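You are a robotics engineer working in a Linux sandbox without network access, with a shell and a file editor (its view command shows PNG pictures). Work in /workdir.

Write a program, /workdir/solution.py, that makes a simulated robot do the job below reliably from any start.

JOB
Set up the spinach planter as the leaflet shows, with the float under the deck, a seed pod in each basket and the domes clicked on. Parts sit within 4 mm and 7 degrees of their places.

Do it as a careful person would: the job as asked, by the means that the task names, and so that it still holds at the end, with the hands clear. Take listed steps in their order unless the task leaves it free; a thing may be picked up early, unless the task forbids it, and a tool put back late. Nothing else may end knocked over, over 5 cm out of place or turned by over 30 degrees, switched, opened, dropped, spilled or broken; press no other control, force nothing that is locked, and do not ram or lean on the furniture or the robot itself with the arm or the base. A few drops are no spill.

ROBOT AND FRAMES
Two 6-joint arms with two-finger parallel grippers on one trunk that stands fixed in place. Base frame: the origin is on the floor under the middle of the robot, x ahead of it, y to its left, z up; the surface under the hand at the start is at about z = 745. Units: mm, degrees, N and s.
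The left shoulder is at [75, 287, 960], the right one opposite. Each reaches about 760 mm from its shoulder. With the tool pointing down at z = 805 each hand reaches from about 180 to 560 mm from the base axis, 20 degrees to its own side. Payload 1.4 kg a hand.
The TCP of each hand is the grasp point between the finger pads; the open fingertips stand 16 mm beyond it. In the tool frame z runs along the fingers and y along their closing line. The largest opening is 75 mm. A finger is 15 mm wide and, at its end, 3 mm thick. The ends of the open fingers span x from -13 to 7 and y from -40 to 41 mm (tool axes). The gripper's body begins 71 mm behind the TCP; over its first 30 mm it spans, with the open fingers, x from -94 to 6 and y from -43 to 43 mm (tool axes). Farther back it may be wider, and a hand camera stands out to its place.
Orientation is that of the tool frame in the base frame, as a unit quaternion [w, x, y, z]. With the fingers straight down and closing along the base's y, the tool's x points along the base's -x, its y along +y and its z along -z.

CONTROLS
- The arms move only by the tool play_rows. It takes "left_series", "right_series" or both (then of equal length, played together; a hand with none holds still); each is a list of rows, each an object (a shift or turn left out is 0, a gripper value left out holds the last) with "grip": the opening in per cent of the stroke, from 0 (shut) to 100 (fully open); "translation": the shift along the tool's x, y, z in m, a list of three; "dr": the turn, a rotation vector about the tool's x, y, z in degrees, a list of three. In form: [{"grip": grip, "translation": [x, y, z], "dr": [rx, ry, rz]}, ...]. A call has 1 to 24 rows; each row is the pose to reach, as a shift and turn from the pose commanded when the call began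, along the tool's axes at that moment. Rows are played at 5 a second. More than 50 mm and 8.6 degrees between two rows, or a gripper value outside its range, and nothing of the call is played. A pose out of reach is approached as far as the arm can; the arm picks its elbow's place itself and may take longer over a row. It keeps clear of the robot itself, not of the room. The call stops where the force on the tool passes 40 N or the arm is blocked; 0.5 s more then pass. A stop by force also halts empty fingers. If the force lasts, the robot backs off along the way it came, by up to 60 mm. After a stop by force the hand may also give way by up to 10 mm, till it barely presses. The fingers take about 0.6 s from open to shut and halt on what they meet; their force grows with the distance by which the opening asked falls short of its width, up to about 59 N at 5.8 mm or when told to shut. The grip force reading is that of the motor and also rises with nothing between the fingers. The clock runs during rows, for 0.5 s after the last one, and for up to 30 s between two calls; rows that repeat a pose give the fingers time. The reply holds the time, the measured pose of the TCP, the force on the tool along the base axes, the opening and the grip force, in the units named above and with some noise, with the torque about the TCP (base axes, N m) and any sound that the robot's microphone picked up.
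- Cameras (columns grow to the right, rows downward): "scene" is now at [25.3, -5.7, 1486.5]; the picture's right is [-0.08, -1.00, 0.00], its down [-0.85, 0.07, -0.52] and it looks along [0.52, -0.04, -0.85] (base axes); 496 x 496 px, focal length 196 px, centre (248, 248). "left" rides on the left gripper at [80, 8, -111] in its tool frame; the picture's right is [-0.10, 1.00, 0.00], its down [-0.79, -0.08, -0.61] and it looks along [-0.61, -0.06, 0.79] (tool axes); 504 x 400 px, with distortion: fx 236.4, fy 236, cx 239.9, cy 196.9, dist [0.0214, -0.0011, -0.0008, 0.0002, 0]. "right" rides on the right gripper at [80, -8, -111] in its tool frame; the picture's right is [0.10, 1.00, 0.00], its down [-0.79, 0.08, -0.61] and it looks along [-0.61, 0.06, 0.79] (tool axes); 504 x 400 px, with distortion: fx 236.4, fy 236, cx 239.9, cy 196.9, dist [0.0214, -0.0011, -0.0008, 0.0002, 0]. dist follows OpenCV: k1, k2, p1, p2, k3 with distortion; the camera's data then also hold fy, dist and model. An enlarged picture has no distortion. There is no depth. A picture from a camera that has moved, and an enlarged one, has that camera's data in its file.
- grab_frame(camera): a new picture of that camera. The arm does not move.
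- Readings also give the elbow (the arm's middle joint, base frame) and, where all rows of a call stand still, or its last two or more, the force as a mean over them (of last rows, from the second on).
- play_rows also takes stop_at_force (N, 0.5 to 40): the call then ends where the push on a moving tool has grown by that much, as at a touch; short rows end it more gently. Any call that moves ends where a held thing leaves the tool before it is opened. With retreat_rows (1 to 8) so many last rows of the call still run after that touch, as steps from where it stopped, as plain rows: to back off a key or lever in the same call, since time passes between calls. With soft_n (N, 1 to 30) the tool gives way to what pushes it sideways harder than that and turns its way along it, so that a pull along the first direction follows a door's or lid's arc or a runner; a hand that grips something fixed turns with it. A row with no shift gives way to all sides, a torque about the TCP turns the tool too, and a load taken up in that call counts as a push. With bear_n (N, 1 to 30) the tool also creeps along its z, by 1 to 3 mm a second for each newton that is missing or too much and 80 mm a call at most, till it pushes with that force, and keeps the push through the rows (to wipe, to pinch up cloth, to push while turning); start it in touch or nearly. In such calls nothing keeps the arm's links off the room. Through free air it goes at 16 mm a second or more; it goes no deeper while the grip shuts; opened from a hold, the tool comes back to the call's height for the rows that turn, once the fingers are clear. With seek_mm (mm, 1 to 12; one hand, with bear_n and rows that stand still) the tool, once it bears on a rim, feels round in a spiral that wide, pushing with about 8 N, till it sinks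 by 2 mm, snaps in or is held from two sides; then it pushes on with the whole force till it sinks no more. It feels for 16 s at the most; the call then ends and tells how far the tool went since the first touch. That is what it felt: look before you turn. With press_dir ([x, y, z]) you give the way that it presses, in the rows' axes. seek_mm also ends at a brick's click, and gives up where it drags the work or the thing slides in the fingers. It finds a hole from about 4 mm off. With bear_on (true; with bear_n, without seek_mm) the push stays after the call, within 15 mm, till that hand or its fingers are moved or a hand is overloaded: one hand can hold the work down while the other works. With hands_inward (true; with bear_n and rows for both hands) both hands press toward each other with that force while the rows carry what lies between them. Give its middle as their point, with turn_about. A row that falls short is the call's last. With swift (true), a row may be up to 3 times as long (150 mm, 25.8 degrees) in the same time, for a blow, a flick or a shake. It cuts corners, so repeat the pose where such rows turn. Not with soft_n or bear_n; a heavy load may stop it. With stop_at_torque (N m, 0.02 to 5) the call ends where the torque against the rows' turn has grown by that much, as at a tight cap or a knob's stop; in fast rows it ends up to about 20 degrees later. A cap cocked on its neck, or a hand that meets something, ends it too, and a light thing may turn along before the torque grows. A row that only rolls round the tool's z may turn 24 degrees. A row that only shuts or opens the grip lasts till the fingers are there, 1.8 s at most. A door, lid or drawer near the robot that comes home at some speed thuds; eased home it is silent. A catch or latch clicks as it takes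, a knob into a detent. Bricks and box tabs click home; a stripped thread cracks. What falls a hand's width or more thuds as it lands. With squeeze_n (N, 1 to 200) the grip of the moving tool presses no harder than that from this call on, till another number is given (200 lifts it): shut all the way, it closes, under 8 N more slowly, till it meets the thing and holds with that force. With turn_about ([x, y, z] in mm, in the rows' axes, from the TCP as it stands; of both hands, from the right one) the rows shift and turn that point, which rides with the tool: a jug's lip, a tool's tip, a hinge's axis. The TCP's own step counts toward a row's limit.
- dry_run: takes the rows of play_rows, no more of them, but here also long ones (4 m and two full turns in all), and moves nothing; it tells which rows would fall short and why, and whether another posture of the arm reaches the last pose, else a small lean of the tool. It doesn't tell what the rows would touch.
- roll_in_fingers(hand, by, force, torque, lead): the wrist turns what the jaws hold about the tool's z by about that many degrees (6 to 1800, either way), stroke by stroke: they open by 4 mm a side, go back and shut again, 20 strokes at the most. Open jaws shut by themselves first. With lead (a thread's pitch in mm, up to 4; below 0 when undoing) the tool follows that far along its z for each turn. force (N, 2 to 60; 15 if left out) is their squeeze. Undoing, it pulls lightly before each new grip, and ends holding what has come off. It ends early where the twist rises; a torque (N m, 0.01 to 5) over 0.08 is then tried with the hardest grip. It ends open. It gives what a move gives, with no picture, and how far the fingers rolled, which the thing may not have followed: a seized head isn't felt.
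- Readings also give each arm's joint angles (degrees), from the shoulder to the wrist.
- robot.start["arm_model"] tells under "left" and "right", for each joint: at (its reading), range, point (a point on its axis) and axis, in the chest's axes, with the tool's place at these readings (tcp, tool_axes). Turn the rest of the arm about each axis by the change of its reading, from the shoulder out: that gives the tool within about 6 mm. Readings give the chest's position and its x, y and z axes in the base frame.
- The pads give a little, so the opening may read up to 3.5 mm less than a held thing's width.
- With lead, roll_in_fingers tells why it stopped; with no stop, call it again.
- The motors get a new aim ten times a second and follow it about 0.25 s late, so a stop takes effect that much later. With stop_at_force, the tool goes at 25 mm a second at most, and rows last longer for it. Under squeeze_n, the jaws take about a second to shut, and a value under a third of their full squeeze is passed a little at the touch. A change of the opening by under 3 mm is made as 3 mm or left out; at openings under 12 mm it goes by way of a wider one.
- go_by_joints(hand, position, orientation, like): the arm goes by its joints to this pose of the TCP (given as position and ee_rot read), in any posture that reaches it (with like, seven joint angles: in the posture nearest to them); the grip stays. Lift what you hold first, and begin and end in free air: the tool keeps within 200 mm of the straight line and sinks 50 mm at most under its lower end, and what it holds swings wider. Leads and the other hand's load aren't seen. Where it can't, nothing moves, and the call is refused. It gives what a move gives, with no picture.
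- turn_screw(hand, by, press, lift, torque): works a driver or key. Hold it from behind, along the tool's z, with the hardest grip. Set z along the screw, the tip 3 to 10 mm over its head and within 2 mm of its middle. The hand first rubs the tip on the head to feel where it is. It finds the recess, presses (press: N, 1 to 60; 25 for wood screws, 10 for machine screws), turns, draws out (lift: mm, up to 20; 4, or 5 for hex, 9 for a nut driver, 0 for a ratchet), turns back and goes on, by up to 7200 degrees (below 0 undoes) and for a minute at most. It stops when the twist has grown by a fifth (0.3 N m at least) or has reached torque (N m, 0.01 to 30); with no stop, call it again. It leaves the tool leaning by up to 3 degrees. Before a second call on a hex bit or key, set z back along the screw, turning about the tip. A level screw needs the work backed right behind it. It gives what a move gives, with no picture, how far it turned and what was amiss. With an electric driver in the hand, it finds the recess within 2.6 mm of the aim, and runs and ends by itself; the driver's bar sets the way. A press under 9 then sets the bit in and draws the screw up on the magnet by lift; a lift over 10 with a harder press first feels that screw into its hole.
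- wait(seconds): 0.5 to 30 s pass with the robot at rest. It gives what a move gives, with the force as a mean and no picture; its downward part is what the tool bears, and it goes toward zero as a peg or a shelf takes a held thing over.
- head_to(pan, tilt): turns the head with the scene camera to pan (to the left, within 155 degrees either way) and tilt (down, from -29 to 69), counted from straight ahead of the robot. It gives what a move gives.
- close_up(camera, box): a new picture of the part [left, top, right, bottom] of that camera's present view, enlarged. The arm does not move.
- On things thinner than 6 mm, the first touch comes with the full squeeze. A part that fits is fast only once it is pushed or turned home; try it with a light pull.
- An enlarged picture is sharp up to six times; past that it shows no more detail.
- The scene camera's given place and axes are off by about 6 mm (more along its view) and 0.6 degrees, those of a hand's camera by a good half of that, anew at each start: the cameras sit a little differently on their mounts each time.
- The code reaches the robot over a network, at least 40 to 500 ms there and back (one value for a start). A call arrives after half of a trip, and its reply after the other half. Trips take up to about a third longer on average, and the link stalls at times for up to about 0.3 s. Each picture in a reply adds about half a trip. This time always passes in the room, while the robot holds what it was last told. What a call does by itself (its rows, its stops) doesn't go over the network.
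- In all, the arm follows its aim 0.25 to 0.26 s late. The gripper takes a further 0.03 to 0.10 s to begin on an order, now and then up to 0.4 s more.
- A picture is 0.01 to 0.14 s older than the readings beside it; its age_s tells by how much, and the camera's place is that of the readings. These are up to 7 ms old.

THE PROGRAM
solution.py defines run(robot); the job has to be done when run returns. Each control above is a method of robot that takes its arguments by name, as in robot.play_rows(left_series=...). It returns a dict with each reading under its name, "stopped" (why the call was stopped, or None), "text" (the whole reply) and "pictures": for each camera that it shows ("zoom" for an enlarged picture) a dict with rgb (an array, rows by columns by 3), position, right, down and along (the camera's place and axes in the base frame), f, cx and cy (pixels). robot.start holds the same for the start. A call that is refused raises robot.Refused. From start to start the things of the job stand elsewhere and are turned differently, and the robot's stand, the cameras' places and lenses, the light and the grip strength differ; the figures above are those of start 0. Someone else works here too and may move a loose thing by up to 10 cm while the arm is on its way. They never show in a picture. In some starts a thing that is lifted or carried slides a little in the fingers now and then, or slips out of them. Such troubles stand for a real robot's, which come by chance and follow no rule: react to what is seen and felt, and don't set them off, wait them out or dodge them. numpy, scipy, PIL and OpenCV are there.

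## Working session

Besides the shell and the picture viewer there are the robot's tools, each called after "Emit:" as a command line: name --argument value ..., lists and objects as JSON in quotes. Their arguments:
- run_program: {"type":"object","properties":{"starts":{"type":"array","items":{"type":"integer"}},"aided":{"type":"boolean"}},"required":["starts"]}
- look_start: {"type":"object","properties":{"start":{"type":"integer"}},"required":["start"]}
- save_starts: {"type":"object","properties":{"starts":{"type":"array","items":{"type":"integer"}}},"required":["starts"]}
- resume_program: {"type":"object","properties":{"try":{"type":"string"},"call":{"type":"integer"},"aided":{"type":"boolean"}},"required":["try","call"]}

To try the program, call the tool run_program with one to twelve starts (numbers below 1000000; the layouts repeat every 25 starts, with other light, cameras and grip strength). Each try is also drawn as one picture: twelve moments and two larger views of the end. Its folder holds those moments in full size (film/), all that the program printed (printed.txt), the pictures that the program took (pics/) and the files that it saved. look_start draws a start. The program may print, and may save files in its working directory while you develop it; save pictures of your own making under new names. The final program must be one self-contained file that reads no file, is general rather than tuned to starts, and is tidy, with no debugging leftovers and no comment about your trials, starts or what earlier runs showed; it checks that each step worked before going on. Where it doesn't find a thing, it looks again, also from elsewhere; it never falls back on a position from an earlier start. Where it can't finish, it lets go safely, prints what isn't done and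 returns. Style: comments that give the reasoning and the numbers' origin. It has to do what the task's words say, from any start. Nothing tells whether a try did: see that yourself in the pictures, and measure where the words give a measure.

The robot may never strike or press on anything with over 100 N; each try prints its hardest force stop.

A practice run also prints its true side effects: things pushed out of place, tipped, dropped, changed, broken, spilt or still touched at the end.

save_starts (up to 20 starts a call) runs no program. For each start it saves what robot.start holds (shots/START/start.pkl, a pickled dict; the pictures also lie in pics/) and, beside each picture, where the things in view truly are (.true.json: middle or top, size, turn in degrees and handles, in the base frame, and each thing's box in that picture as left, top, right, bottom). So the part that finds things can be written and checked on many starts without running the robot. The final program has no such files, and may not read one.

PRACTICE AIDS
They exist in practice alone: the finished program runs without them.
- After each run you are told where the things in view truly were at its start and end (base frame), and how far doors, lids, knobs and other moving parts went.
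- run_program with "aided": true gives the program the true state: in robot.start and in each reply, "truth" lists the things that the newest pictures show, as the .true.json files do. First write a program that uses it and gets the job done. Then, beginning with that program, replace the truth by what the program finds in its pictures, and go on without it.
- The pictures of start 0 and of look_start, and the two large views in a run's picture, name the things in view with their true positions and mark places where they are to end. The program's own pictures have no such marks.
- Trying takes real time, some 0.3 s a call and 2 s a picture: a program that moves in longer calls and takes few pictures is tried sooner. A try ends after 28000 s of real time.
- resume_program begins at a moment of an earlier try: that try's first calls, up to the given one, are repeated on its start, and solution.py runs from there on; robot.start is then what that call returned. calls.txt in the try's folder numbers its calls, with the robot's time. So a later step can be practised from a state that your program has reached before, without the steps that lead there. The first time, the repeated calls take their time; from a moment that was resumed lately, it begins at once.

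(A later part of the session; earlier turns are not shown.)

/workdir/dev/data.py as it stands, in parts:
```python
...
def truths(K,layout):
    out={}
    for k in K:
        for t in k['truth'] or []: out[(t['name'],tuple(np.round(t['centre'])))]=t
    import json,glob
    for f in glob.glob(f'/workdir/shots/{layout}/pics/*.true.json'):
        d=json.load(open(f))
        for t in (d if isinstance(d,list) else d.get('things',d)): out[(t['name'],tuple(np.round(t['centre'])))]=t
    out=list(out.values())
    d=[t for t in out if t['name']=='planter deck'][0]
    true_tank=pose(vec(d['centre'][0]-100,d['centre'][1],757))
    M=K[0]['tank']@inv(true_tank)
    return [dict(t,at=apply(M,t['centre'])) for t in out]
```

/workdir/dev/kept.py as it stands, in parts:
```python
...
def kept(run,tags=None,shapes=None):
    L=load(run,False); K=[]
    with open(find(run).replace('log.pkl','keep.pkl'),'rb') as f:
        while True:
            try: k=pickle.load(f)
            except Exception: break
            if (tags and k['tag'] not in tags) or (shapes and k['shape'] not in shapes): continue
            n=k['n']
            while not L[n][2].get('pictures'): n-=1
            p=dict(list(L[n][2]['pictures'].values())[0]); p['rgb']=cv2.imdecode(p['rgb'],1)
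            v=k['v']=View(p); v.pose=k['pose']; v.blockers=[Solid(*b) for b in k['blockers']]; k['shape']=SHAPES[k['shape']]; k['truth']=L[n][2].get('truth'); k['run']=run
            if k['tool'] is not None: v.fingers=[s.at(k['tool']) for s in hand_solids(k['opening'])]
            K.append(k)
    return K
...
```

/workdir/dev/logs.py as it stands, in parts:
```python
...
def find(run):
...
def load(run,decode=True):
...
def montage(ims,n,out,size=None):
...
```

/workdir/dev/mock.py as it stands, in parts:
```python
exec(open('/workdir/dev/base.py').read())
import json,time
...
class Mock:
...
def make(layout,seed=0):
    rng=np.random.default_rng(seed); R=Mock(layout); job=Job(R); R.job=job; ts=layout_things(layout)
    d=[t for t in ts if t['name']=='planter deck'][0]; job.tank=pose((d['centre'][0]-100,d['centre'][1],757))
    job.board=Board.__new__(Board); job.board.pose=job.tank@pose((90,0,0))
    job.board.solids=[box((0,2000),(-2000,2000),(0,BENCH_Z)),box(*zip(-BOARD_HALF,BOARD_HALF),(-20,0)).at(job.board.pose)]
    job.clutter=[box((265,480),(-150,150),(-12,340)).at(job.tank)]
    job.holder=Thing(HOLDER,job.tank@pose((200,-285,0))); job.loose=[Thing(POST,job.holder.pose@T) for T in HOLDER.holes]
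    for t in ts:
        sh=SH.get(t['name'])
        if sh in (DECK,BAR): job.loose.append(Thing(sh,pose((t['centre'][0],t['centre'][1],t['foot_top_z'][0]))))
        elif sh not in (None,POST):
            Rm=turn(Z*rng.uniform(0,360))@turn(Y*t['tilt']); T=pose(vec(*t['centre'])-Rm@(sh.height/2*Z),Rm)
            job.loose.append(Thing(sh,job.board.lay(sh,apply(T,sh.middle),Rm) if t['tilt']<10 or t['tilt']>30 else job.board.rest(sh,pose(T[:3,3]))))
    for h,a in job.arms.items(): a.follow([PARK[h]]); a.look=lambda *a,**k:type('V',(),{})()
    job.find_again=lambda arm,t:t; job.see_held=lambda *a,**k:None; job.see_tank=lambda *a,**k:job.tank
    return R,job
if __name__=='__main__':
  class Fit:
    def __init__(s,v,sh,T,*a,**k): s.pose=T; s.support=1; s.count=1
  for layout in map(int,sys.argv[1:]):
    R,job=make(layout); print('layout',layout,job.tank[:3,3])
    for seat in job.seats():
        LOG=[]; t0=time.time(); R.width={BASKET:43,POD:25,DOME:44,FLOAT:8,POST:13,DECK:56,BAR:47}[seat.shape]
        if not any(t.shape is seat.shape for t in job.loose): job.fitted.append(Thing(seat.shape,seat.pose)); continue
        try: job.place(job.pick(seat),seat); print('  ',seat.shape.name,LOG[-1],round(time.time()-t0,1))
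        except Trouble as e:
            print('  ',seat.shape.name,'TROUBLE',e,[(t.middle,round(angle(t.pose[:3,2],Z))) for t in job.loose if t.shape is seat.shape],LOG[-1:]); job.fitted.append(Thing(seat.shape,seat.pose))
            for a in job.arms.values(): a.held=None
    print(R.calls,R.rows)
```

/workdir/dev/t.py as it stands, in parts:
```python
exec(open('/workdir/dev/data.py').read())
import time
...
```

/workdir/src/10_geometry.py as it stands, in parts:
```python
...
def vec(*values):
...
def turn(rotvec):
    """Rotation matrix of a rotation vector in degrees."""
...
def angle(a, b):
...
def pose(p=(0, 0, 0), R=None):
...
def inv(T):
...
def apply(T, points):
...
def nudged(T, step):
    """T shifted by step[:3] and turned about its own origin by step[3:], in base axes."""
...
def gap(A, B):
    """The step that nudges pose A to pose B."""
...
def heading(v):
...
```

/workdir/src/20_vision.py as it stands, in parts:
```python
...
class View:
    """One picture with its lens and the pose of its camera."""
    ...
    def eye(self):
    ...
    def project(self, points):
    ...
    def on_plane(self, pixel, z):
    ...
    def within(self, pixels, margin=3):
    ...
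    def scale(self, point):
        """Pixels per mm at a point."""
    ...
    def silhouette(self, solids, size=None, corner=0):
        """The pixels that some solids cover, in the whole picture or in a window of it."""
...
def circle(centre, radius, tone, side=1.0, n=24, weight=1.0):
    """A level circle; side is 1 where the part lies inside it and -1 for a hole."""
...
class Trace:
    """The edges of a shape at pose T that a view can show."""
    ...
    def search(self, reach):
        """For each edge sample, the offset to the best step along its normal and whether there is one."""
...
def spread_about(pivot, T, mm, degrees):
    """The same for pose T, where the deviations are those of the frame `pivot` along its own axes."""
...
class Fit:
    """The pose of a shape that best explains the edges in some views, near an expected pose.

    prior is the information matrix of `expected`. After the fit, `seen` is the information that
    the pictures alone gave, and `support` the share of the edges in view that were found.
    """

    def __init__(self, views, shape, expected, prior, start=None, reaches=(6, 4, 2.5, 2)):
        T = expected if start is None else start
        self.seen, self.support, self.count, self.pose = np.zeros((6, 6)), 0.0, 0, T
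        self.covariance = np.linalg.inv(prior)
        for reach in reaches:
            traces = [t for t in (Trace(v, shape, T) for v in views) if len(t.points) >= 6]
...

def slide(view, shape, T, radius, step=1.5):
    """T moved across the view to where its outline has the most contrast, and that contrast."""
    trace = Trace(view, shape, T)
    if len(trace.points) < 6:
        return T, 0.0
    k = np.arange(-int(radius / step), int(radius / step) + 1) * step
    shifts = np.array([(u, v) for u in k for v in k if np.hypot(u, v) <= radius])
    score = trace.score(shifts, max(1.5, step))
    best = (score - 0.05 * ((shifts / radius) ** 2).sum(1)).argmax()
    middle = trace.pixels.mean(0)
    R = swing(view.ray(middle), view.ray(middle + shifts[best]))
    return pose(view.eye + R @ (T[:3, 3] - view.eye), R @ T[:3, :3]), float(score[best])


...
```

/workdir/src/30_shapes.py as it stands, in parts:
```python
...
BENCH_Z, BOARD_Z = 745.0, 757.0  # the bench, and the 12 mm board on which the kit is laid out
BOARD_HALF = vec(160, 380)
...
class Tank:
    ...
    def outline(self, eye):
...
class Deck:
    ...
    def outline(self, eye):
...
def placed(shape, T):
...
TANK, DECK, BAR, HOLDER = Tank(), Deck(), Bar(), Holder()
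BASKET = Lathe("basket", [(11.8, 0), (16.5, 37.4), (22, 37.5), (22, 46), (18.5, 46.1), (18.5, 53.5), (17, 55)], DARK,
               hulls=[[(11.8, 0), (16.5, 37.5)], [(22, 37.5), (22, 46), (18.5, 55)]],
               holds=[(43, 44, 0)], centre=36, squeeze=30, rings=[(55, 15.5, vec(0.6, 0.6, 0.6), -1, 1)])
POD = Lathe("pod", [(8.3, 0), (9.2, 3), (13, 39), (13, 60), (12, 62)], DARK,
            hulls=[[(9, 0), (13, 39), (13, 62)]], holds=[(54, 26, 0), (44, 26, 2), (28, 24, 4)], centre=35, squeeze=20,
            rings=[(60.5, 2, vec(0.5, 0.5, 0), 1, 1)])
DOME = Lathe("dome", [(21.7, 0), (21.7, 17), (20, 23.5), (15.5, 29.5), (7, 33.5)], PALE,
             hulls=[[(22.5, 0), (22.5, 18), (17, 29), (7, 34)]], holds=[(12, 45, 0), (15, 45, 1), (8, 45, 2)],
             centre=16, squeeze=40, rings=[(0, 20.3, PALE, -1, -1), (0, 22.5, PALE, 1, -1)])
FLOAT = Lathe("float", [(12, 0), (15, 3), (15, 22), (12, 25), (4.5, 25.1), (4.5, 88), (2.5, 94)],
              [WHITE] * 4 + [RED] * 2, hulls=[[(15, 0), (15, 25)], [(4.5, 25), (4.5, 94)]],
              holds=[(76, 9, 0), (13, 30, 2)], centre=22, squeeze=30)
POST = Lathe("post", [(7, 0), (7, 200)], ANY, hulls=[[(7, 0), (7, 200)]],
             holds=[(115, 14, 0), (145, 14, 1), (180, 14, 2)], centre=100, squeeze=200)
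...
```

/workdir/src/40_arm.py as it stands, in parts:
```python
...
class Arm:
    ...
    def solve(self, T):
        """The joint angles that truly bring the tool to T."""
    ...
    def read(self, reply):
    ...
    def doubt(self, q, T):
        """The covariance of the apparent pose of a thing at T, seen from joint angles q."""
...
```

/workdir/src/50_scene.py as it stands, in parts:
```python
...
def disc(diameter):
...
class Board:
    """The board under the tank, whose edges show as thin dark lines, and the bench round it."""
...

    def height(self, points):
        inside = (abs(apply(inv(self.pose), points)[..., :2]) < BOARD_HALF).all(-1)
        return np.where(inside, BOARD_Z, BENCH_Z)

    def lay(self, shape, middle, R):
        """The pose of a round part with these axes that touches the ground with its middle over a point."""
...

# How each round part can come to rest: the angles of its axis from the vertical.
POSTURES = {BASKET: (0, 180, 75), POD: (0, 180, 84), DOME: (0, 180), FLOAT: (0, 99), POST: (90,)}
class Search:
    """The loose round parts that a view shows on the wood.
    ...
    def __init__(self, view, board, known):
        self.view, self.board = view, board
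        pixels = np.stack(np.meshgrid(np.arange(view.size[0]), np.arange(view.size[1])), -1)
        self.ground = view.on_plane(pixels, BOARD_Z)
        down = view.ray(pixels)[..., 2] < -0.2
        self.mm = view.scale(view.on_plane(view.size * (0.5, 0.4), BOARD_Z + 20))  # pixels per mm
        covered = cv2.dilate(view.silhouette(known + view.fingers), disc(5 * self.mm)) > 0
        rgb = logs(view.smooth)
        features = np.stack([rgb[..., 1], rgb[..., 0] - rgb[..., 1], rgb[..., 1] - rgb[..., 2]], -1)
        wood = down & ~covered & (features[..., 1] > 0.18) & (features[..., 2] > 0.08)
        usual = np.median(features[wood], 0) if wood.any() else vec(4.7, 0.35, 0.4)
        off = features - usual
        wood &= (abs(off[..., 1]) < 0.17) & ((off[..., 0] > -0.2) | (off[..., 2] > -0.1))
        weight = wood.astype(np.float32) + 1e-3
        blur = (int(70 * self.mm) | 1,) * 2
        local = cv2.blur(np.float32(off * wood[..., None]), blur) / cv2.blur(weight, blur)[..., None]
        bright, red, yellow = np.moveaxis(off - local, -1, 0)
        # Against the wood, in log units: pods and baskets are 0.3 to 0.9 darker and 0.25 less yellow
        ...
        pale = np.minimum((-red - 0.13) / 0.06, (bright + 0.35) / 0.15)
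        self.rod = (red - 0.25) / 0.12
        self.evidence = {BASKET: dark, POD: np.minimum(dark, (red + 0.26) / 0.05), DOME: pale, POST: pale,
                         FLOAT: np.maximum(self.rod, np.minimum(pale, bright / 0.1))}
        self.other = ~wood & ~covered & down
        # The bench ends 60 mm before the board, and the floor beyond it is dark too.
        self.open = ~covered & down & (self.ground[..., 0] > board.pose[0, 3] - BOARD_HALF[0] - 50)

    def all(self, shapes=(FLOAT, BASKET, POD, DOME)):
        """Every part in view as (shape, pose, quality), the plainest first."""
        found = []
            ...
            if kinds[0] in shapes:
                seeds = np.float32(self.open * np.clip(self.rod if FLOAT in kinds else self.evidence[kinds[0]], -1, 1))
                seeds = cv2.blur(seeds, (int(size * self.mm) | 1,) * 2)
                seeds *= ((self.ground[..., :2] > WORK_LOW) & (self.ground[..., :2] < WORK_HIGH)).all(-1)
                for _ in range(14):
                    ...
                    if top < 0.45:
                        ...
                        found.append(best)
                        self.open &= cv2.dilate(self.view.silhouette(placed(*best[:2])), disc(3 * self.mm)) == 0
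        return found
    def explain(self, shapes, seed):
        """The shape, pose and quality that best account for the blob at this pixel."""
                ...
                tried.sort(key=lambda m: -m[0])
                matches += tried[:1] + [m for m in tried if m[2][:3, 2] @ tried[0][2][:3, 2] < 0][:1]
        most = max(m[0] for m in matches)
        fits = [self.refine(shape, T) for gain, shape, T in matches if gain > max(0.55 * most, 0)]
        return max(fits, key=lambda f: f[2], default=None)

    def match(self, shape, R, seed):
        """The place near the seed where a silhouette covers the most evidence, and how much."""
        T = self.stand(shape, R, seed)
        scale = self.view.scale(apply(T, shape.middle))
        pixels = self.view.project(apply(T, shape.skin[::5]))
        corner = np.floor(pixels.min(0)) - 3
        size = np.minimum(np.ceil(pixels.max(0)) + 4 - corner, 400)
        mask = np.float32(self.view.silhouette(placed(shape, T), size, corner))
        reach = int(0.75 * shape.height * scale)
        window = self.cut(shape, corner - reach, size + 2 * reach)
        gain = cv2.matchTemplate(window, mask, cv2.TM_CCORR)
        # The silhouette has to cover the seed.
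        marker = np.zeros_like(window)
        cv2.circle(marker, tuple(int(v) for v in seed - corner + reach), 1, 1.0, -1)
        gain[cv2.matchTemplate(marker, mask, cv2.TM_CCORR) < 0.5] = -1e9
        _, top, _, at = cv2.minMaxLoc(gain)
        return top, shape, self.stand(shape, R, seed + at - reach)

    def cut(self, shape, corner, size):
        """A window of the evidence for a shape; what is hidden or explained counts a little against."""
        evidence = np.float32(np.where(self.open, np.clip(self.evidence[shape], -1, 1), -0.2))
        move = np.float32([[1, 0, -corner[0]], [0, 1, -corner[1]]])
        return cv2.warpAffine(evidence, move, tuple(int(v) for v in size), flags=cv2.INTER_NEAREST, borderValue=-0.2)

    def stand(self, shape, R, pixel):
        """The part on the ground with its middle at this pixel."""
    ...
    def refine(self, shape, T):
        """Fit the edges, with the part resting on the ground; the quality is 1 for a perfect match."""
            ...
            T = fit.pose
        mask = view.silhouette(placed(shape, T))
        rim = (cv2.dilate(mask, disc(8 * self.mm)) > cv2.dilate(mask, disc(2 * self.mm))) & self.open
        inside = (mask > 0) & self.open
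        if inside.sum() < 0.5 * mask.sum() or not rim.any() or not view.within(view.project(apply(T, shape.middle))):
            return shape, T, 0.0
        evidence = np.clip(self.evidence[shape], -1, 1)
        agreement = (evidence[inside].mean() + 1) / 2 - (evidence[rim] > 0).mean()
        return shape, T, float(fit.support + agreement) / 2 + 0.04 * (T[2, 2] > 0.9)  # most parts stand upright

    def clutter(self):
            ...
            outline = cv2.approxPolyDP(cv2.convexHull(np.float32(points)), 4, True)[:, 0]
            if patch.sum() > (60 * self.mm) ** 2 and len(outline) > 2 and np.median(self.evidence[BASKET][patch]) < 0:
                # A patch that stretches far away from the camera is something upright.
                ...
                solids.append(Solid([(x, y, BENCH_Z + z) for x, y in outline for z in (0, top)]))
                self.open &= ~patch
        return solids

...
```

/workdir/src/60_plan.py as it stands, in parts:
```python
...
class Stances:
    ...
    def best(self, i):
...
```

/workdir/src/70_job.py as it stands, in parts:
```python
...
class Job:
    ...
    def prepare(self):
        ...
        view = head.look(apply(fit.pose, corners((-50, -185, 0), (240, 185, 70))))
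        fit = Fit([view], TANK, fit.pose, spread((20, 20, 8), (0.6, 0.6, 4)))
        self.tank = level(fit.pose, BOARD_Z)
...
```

View /workdir/pics/a.png

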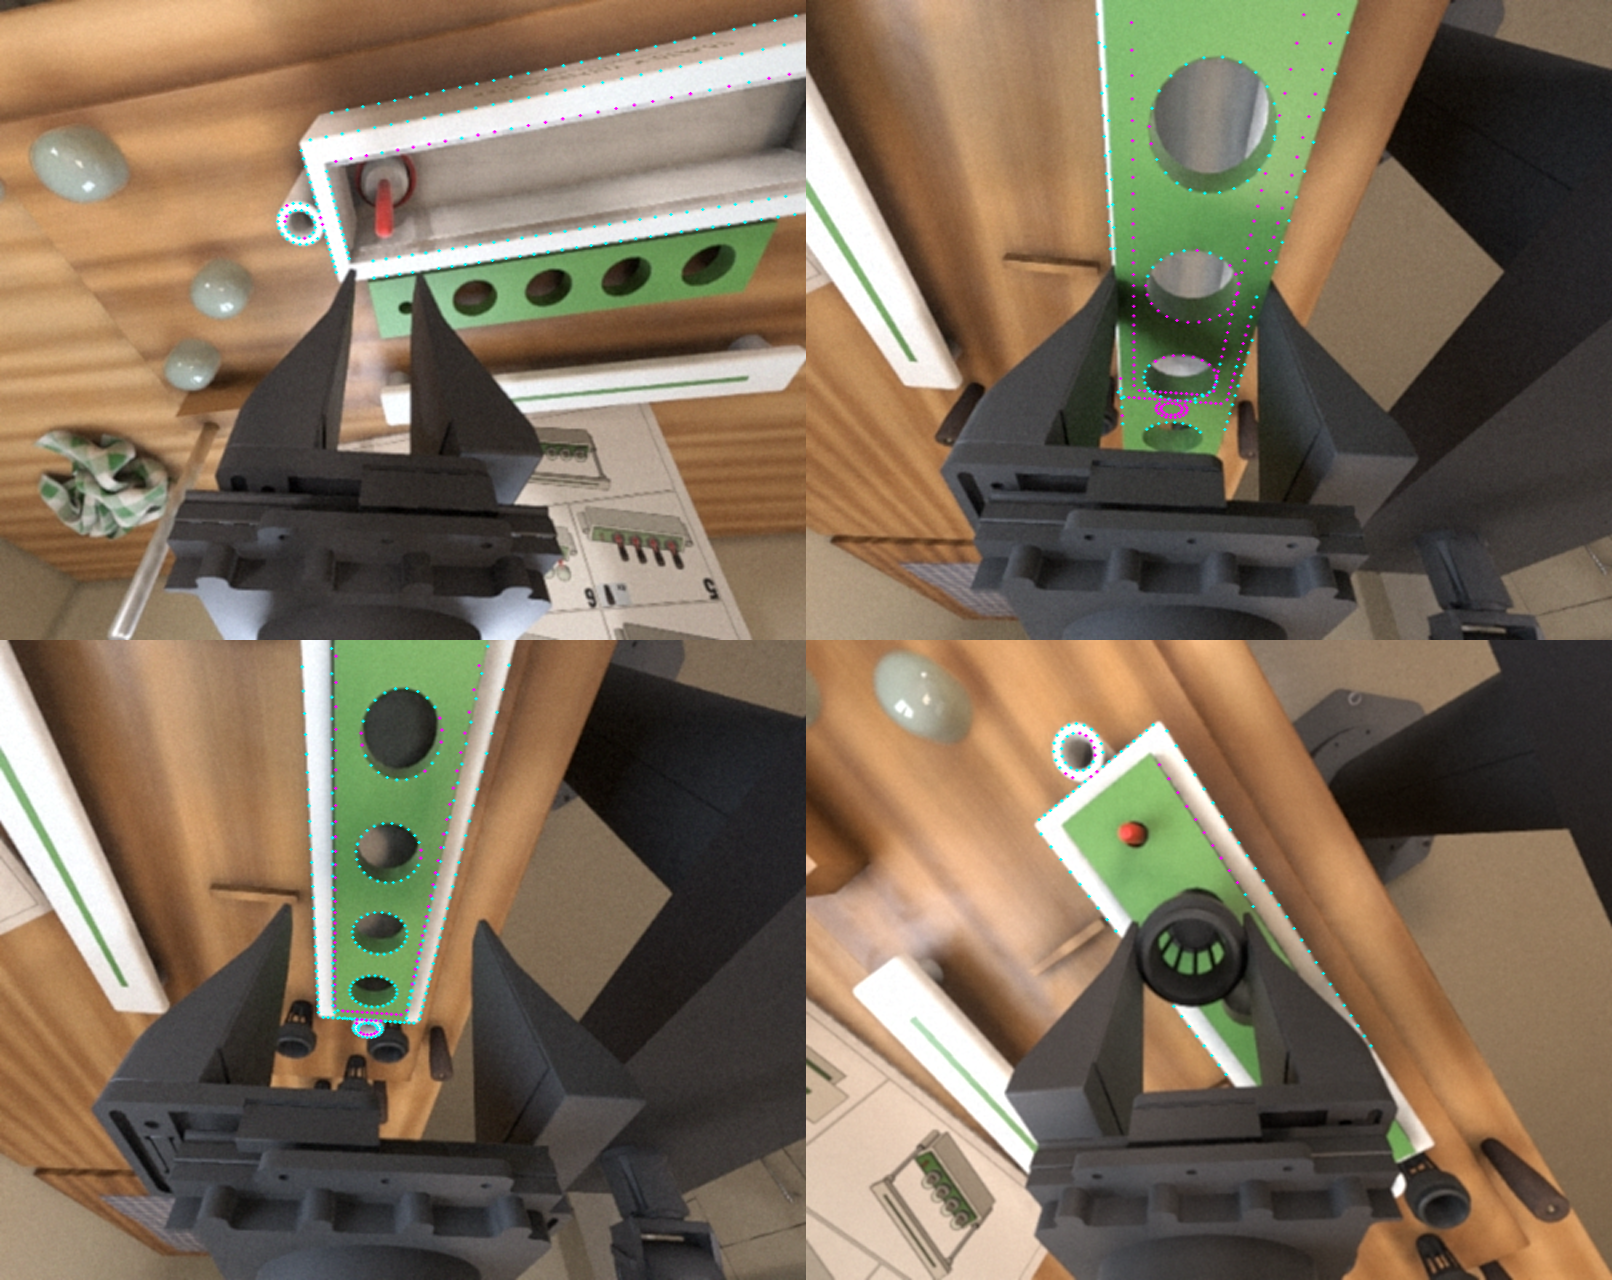

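```bash
cd /workdir && python3 - <<'E'
p='src/20_vision.py'; s=open(p).read()
a=s.index('class Fit:'); b=s.index('def slide(')
s=s[:a]+'''class Fit:
    """The pose of a shape that best explains the edges in a view, near an expected pose.

    prior is the information matrix of `expected`. After the fit, `seen` is the information that
    the picture alone gave, `support` the share of the edges in view that were found, and
    `surprise` the squared distance from what was expected, in standard deviations.
    """

    def __init__(self, view, shape, expected, prior, start=None, reaches=(6, 4, 2.5, 2)):
        self.pose = T = expected if start is None else start
        self.seen, self.support, self.count, self.surprise = np.zeros((6, 6)), 0.0, 0, 0.0
        # A seventh unknown widens the whole outline, as glare or an error of 0.1 mm in a size would.
        held = np.pad(prior, (0, 1))
        held[6, 6] = 1 / (0.3 ** 2 + (0.1 * view.scale(T[:3, 3])) ** 2)
        for reach in reaches:
            trace = Trace(view, shape, T)
            if len(trace.points) < 6:
                return
            offset, found = trace.search(reach)
            arm = trace.points @ T[:3, :3].T
            J = ((view.project(T[:3, 3] + arm + 0.05 * np.eye(3)[:, None]) - trace.pixels) * trace.normals).sum(-1).T / 0.05
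            J = np.column_stack([J, np.radians(np.cross(arm, J)), np.ones(len(J))])
            # Neighbouring samples err alike, so they count as 40 independent ones at most.
            weight = found * trace.weights * min(1.0, 40 / max(found @ trace.weights, 1)) / (0.3 + 0.1 * reach) ** 2
            step, pull = np.zeros(7), np.r_[gap(T, expected), 0]
            for width in (reach, reach / 2, reach / 3, reach / 3):
                w = weight / (1 + ((offset - J @ step) / width) ** 2) ** 2
                H = J.T @ (J * w[:, None])
                step = np.linalg.solve(H + held, J.T @ (w * offset) + held @ pull)
            T = nudged(T, step[:6])
        good = found & (abs(offset - J @ step) < 1.0)
        self.pose, self.count, self.support = T, int(good.sum()), float(trace.weights @ good / trace.weights.sum())
        self.seen = H[:6, :6] - np.outer(H[6, :6], H[6, :6]) / (H + held)[6, 6]
        self.surprise = float((step - pull) @ held @ (step - pull))


'''+s[b:]
open(p,'w').write(s)

import re
for p in ('src/50_scene.py','src/70_job.py'):
    s=open(p).read(); s=s.replace('Fit([view],','Fit(view,'); open(p,'w').write(s)

p='src/50_scene.py'; s=open(p).read()
a=s.index('    def height(self, points):'); b=s.index('# How each round part can come')
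s=s[:a]+'''    def inside(self, points):
        """How far points lie within the board's outline."""
        return (BOARD_HALF - abs(apply(inv(self.pose), points)[..., :2])).min(-1)

    def rests(self, shape, R, view, pixel):
        """The poses of a part with axes R and its middle at a pixel: on the board, on the bench, or
        tipped over the edge between. The edge is known to about 4 mm. Each comes with its tilt's doubt."""
        high, low = (standing(shape, R, view, pixel, z) for z in (BOARD_Z, BENCH_Z))
        skin = apply(low, shape.skin)
        foot, middle = skin[skin[:, 2] < BENCH_Z + 4], apply(standing(shape, R, view, pixel, BENCH_Z + 5), shape.middle)
        poses = [(high, 1.0)] * bool(self.inside(apply(high, shape.middle)) > -4)
        poses += [(low, 1.0)] * bool(self.inside(skin[skin[:, 2] < BOARD_Z]).max() < 4)
        local = apply(inv(self.pose), middle)[:2]
        k = (BOARD_HALF - abs(local)).argmin()
        outward = self.pose[:3, k] * np.sign(local[k])
        span = np.ptp(foot @ outward)
        if span > 30 and -span / 2 - 4 < self.inside(middle) < 4:
            tip = turn(np.cross(Z, outward) * np.degrees(np.arcsin((BOARD_Z - BENCH_Z) / (0.88 * span))))
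            poses.append((standing(shape, tip @ R, view, pixel, BENCH_Z), 4.0))
        return poses or [(low, 3.0)]


def standing(shape, R, view, pixel, ground):
    """The pose of a round part with axes R that touches the ground and has its middle at a pixel."""
    height = -((shape.skin - shape.middle) @ R[2]).min()
    return pose(view.on_plane(pixel, ground + height) - R @ shape.middle, R)


'''+s[b:]
a=s.index('        most = max(m[0] for m in matches)'); b=s.index('    def cut(self')
s=s[:a]+'''        most = max(m[0] for m in matches)
        fits = [self.refine(shape, *rest) for gain, shape, R, pixel in matches if gain > max(0.55 * most, 0)
                for rest in self.board.rests(shape, R, self.view, pixel)]
        return max(fits, key=lambda f: f[2], default=None)

    def match(self, shape, R, seed):
        """How much evidence a silhouette can cover near the seed, and the pixel of its middle then."""
        T = standing(shape, R, self.view, seed, (BOARD_Z + BENCH_Z) / 2)
        pixels = self.view.project(apply(T, shape.skin[::5]))
        corner = np.floor(pixels.min(0)) - 3
        size = np.minimum(np.ceil(pixels.max(0)) + 4 - corner, 400)
        mask = np.float32(self.view.silhouette(placed(shape, T), size, corner))
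        reach = int(min(0.75 * shape.height * self.view.scale(apply(T, shape.middle)), 150))
        window = self.cut(shape, corner - reach, size + 2 * reach)
        gain = cv2.matchTemplate(window, mask, cv2.TM_CCORR)
        # The silhouette has to cover the seed.
        marker = np.zeros_like(window)
        cv2.circle(marker, tuple(int(v) for v in seed - corner + reach), 1, 1.0, -1)
        gain[cv2.matchTemplate(marker, mask, cv2.TM_CCORR) < 0.5] = -1e9
        _, top, _, at = cv2.minMaxLoc(gain)
        return top, shape, R, seed + at - reach

'''+s[b:]
s=s.replace("[m for m in tried if m[2][:3, 2] @ tried[0][2][:3, 2] < 0][:1]","[m for m in tried if m[2][:, 2] @ tried[0][2][:, 2] < 0][:1]")
s=s.replace('''        evidence = np.float32(np.where(self.open, np.clip(self.evidence[shape], -1, 1), -0.2))
        move = np.float32([[1, 0, -corner[0]], [0, 1, -corner[1]]])
        return cv2.warpAffine(evidence, move, tuple(int(v) for v in size), flags=cv2.INTER_NEAREST, borderValue=-0.2)
''','''        move, size = np.float32([[1, 0, -corner[0]], [0, 1, -corner[1]]]), tuple(int(v) for v in size)
        evidence, free = (cv2.warpAffine(image, move, size, flags=cv2.INTER_NEAREST)
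                          for image in (self.evidence[shape], self.open.view(np.uint8)))
        return np.where(free, evidence, np.float32(-0.2))
''')
a=s.index('    def stand(self, shape'); b=s.index('        mask = view.silhouette(placed(shape, T))\n        rim')
s=s[:a]+'''    def refine(self, shape, T, tilt):
        """Fit the edges, with the part resting on the ground; the quality is 1 for a perfect match."""
        view, pivot = self.view, pose(apply(T, shape.middle), turn(Z * heading(T[:3, 2])))
        fit = Fit(view, shape, T, spread_about(pivot, T, (8, 8, 1 + tilt / 3), (tilt, tilt, 12)), reaches=(6, 4, 3, 2))
        T = fit.pose
'''+s[b:]
s=s.replace('''        evidence = np.clip(self.evidence[shape], -1, 1)
        agreement = (evidence[inside].mean() + 1) / 2 - (evidence[rim] > 0).mean()
        return shape, T, float(fit.support + agreement) / 2 + 0.04 * (T[2, 2] > 0.9)  # most parts stand upright
''','''        agreement = (self.evidence[shape][inside].mean() + 1) / 2 - (self.evidence[shape][rim] > 0).mean()
        usual = 0.04 * (T[2, 2] > 0.9) - 0.005 * min(fit.surprise, 20)  # most parts stand upright
        return shape, T, float(fit.support + agreement) / 2 + usual
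''')
s=s.replace('''        self.other = ~wood''','''        self.evidence = {shape: np.float32(np.clip(e, -1, 1)) for shape, e in self.evidence.items()}
        self.other = ~wood''')
open(p,'w').write(s)

p='dev/mock.py'; s=open(p).read()
s=s.replace("job.board.lay(sh,apply(T,sh.middle),Rm) if t['tilt']<10 or t['tilt']>30 else job.board.rest(sh,pose(T[:3,3]))","T")
s=s.replace("Rm=turn(Z*rng.uniform(0,360))@turn(Y*t['tilt']);","Rm=turn(Z*(rng.uniform(0,360) if not 10<t['tilt']<30 else -90))@turn(Y*t['tilt']);")
open(p,'w').write(s)
E
cat > dev/kept0.py <<'E'
exec(open('/workdir/dev/base.py').read())
def kept(run):
    L=load(run); K=pickle.load(open(find(run).replace('log.pkl','keep.pkl'),'rb'))
    for k in K: k['v']=View(L[k['n']][2]['pictures']['zoom']); k['v'].pose=k['pose']
    return K
E
sed -i "1s#.*#exec(open('/workdir/dev/kept0.py').read())#" dev/data.py; rm dev/006_*.pkl; time python3 dev/t.py
```

```text
53 1 dome q 0.56 err [214. -40.  -0.] tilt 0 180 grow dome [485.  68.]
53 1 dome q 0.51 err [179. -38.  -0.] tilt 0 180 grow dome [488.  82.]
79 0 basket q 0.6 err [-1. 12.  6.] tilt 59 75 net basket [399. 252.]
79 2 dome q 0.84 err [-0.  2.  4.] tilt 0 25 grow dome [274. 346.]
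79 9 dome q 0.78 err [-1.  2.  4.] tilt 1 25 grow dome [253. 345.]
106 0 dome q 0.54 err [107.  81. -14.] tilt 0 0 grow light bar [486. 124.]
106 0 MISSED net basket 76 [365. 132.]
106 1 dome q 0.6 err [204. -87.  -6.] tilt 0 18 grow dome [486.  82.]
106 1 MISSED water float 0 [381. 270.]
106 2 dome q 0.55 err [ 166. -223.   -7.] tilt 0 18 grow dome [220. 110.]
106 2 MISSED water float 0 [ 46. 267.]
106 4 MISSED net basket 76 [ 69. 134.]
106 6 MISSED net basket 76 [369. 146.]
134 6 pod q 0.51 err [12.  9.  0.] tilt 178 0 spinach seed pod [486. 328.]
basket wide [0.54 0.82 0.86]
basket near [0.64 0.75 0.85]
pod wide [0.75 0.81 0.88]
pod near [0.8  0.9  0.94]
dome wide [0.61 0.8  0.9 ]
dome near [0.69 0.78 0.9 ]
float wide [0.77 0.78 0.85]
float near [0.78 0.78 0.82]
real	0m28.455s
user	0m28.479s
sys	0m0.212s
```

```bash
cd /workdir && cat > dev/t2.py <<'E'
exec(open('/workdir/dev/data.py').read())
K=kept('009_start106'); tank=K[0]['tank']; W=[k['v'] for k in K if k['tag']=='wide']; TT=truths(K,6); B=Board(W,tank)
print([(t['name'],t['at'].round(),t['tilt']) for t in TT if 'basket' in t['name'] or 'float' in t['name']])
v=W[2]; S=Search(v,B,placed(TANK,tank))
for p in ((46,267),(44,275),(50,258),(52,252),(70,270)): print(p,v.rgb[p[1],p[0]],S.rod[p[1],p[0]].round(2),S.evidence[FLOAT][p[1],p[0]],S.open[p[1],p[0]])
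r=S.explain((FLOAT,),vec(50,258)); print(r and (r[1][:3,3],r[2]))
S=Search(W[0],B,placed(TANK,tank)); print([(s.name,apply(T,s.middle).round(),round(q,2),round(angle(T[:3,2],Z))) for s,T,q in S.all()])
S=Search(v,B,placed(TANK,tank))
montage([v.rgb[230:300,10:90],np.uint8(127+127*S.evidence[FLOAT][230:300,10:90,None].repeat(3,2))],2,'a.png',400)
E
python3 dev/t2.py
```

```text
[('water float', array([ 364., -174.,  804.]), 0), ('net basket', array([296., 479., 772.]), 0), ('net basket', array([281., 395., 772.]), 0), ('net basket', array([655., 373., 762.]), 76), ('net basket', array([381., 308., 784.]), 0), ('net basket', array([656., 372., 762.]), 76)]
(46, 267) [152  44  31] 4.35 1.0 True
(44, 275) [126  68  56] -0.75 -0.74762565 True
(50, 258) [162  44  30] 4.94 1.0 True
(52, 252) [231 114 106] 0.98 0.9811476 True
(70, 270) [201 145 103] -2.16 -1.0 True
(array([ 452.58, -255.94,  775.02]), np.float64(0.4121227392602113))
[('basket', array([664., 371., 766.]), np.float64(0.86), 75), ('pod', array([555., 410., 792.]), np.float64(0.85), 0), ('pod', array([540., 496., 780.]), np.float64(0.87), 0), ('pod', array([505., 358., 792.]), np.float64(0.9), 0), ('pod', array([502., 419., 792.]), np.float64(0.92), 0), ('basket', array([382., 309., 793.]), np.float64(0.87), 1), ('basket', array([296., 480., 781.]), np.float64(0.82), 1), ('basket', array([281., 397., 781.]), np.float64(0.84), 1)]
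```

View /workdir/pics/a.png

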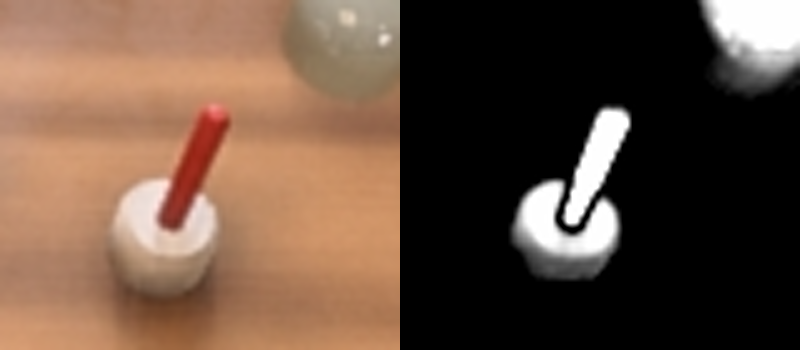

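```bash
cd /workdir && cat >> dev/t2.py <<'E'
for seed in (vec(50,258),vec(46,270)):
  g,sh,R,p=S.match(FLOAT,np.eye(3),seed); print(g,p,[ (S.refine(sh,*r)[2],S.refine(sh,*r)[1][:3,3]) for r in B.rests(sh,R,v,p)])
  print(max(S.match(FLOAT,turn(Z*y)@turn(Y*99),seed)[0] for y in range(0,360,6)))
E
python3 dev/t2.py | tail -4
```

```text
85.42373657226562 [ 43. 274.] [(np.float64(0.7250624173801049), array([ 364.6 , -174.9 ,  756.93]))]
243.06768798828125
86.93360900878906 [ 43. 274.] [(np.float64(0.7250624173801049), array([ 364.6 , -174.9 ,  756.93]))]
244.32443237304688
```

```bash
cd /workdir && python3 - <<'E'
p='src/50_scene.py'; s=open(p).read()
a=s.index('        self.rod = (red - 0.25)'); b=s.index('        self.other = ~wood')
s=s[:a]+'''        rod, white = (red - 0.25) / 0.12, np.minimum(pale, bright / 0.1 + 0.5)
        # The evidence for each of a shape's solids; blobs in the last one start the search.
        self.evidence = {BASKET: [dark, dark], POD: [np.minimum(dark, (red + 0.26) / 0.05)], DOME: [pale], POST: [pale],
                         FLOAT: [np.maximum(white, -0.4), rod]}
        self.evidence = {shape: np.float32(np.clip(e, -1, 1)) for shape, e in self.evidence.items()}
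'''+s[b:]
s=s.replace('''                seeds = np.float32(self.open * np.clip(self.rod if FLOAT in kinds else self.evidence[kinds[0]], -1, 1))
                seeds = cv2.blur(seeds, (int(size * self.mm) | 1,) * 2)
''','''                seeds = cv2.blur(self.open * self.evidence[kinds[0]][-1], (int(size * self.mm) | 1,) * 2)
''')
a=s.index('        mask = np.float32(self.view.silhouette(placed(shape, T), size, corner))'); b=s.index('    def refine(self')
s=s[:a]+'''        masks = np.float32(self.masks(shape, T, size, corner))
        reach = int(min(0.75 * shape.height * self.view.scale(apply(T, shape.middle)), 150))
        gain = sum(cv2.matchTemplate(self.cut(evidence, corner - reach, size + 2 * reach), mask, cv2.TM_CCORR)
                   for evidence, mask in zip(self.evidence[shape], masks))
        # The silhouette has to cover the seed.
        covers = self.cut(masks.sum(0)[::-1, ::-1], corner + size - 1 - seed - reach, gain.shape[::-1], 0.0)
        _, top, _, at = cv2.minMaxLoc(np.where(covers > 0, gain, -1e9))
        return top, shape, R, seed + at - reach

    def masks(self, shape, T, *window):
        """The pixels of each of a shape's solids; the last one counts where they overlap."""
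        masks = [self.view.silhouette([solid], *window) for solid in placed(shape, T)]
        return [mask > masks[-1] for mask in masks[:-1]] + [masks[-1] > 0]

    def cut(self, image, corner, size, outside=-0.2):
        """A window of an image; what lies outside the picture counts a little against."""
        move = np.float32([[1, 0, -corner[0]], [0, 1, -corner[1]]])
        return cv2.warpAffine(image, move, tuple(int(v) for v in size), flags=cv2.INTER_NEAREST, borderValue=outside)

'''+s[b:]
s=s.replace('''        mask = view.silhouette(placed(shape, T))
        rim =''','''        masks = self.masks(shape, T)
        mask = np.uint8(sum(masks))
        rim =''')
s=s.replace('''        agreement = (self.evidence[shape][inside].mean() + 1) / 2 - (self.evidence[shape][rim] > 0).mean()
''','''        layers = self.evidence[shape]
        agreement = (sum(e[m & inside].sum() for e, m in zip(layers, masks)) / inside.sum() + 1) / 2
        agreement -= (layers[:, rim].max(0) > 0).mean()
''')
s=s.replace("np.median(self.evidence[BASKET][patch]) < 0","np.median(self.evidence[BASKET][0][patch]) < 0")
s=s.replace("                self.open &= ~patch\n","                self.close(patch)\n")
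s=s.replace("self.open &= cv2.dilate(self.view.silhouette(placed(*best[:2])), disc(3 * self.mm)) == 0","self.close(cv2.dilate(self.view.silhouette(placed(*best[:2])), disc(3 * self.mm)) > 0)")
s=s.replace('''        self.open = ~covered & down & (self.ground[..., 0] > board.pose[0, 3] - BOARD_HALF[0] - 50)
''','''        self.open = np.ones_like(covered)
        self.close(covered | ~down | (self.ground[..., 0] < board.pose[0, 3] - BOARD_HALF[0] - 50))

    def close(self, pixels):
        """Leave out pixels that are hidden or explained; they count a little against any part."""
        self.open &= ~pixels
        for layers in self.evidence.values():
            layers[:, pixels] = -0.2
''')
s=s.replace("cv2.blur(self.open * self.evidence[kinds[0]][-1],","cv2.blur(self.evidence[kinds[0]][-1],")
s=s.replace("not view.within(view.project(apply(T, shape.middle))):","not view.within(view.project(apply(T, shape.middle)), 12 * self.mm + 4):")
open(p,'w').write(s)
E
sed -i "s/out\[(t\['name'\],tuple(np.round(t\['centre'\])))\]=t/out[(t['name'],tuple(np.round(np.array(t['centre'])\/8)))]=t/" dev/data.py; time python3 dev/t.py
```

```text
27 0 MISSED net basket 0 [410. 325.]
79 0 basket q 0.6 err [-1. 12.  6.] tilt 59 75 net basket [399. 252.]
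79 2 dome q 0.84 err [-0.  2.  4.] tilt 0 25 grow dome [274. 346.]
79 9 dome q 0.78 err [-1.  2.  4.] tilt 1 25 grow dome [253. 345.]
106 2 dome q 0.55 err [ 166. -223.   -7.] tilt 0 18 grow dome [220. 110.]
134 4 basket q 0.51 err [15.  9.  2.] tilt 180 0 net basket [279. 467.]
161 9 dome q 0.71 err [ 18. -75. -95.] tilt 179 0 lamp post [143.  21.]
basket wide [0.54 0.82 0.86]
basket near [0.72 0.76 0.85]
pod wide [0.75 0.81 0.87]
pod near [0.8  0.89 0.94]
dome wide [0.61 0.79 0.91]
dome near [0.69 0.78 0.9 ]
float wide [0.75 0.76 0.8 ]
float near [0.76 0.77 0.84]
real	0m28.592s
user	0m28.715s
sys	0m0.200s
```

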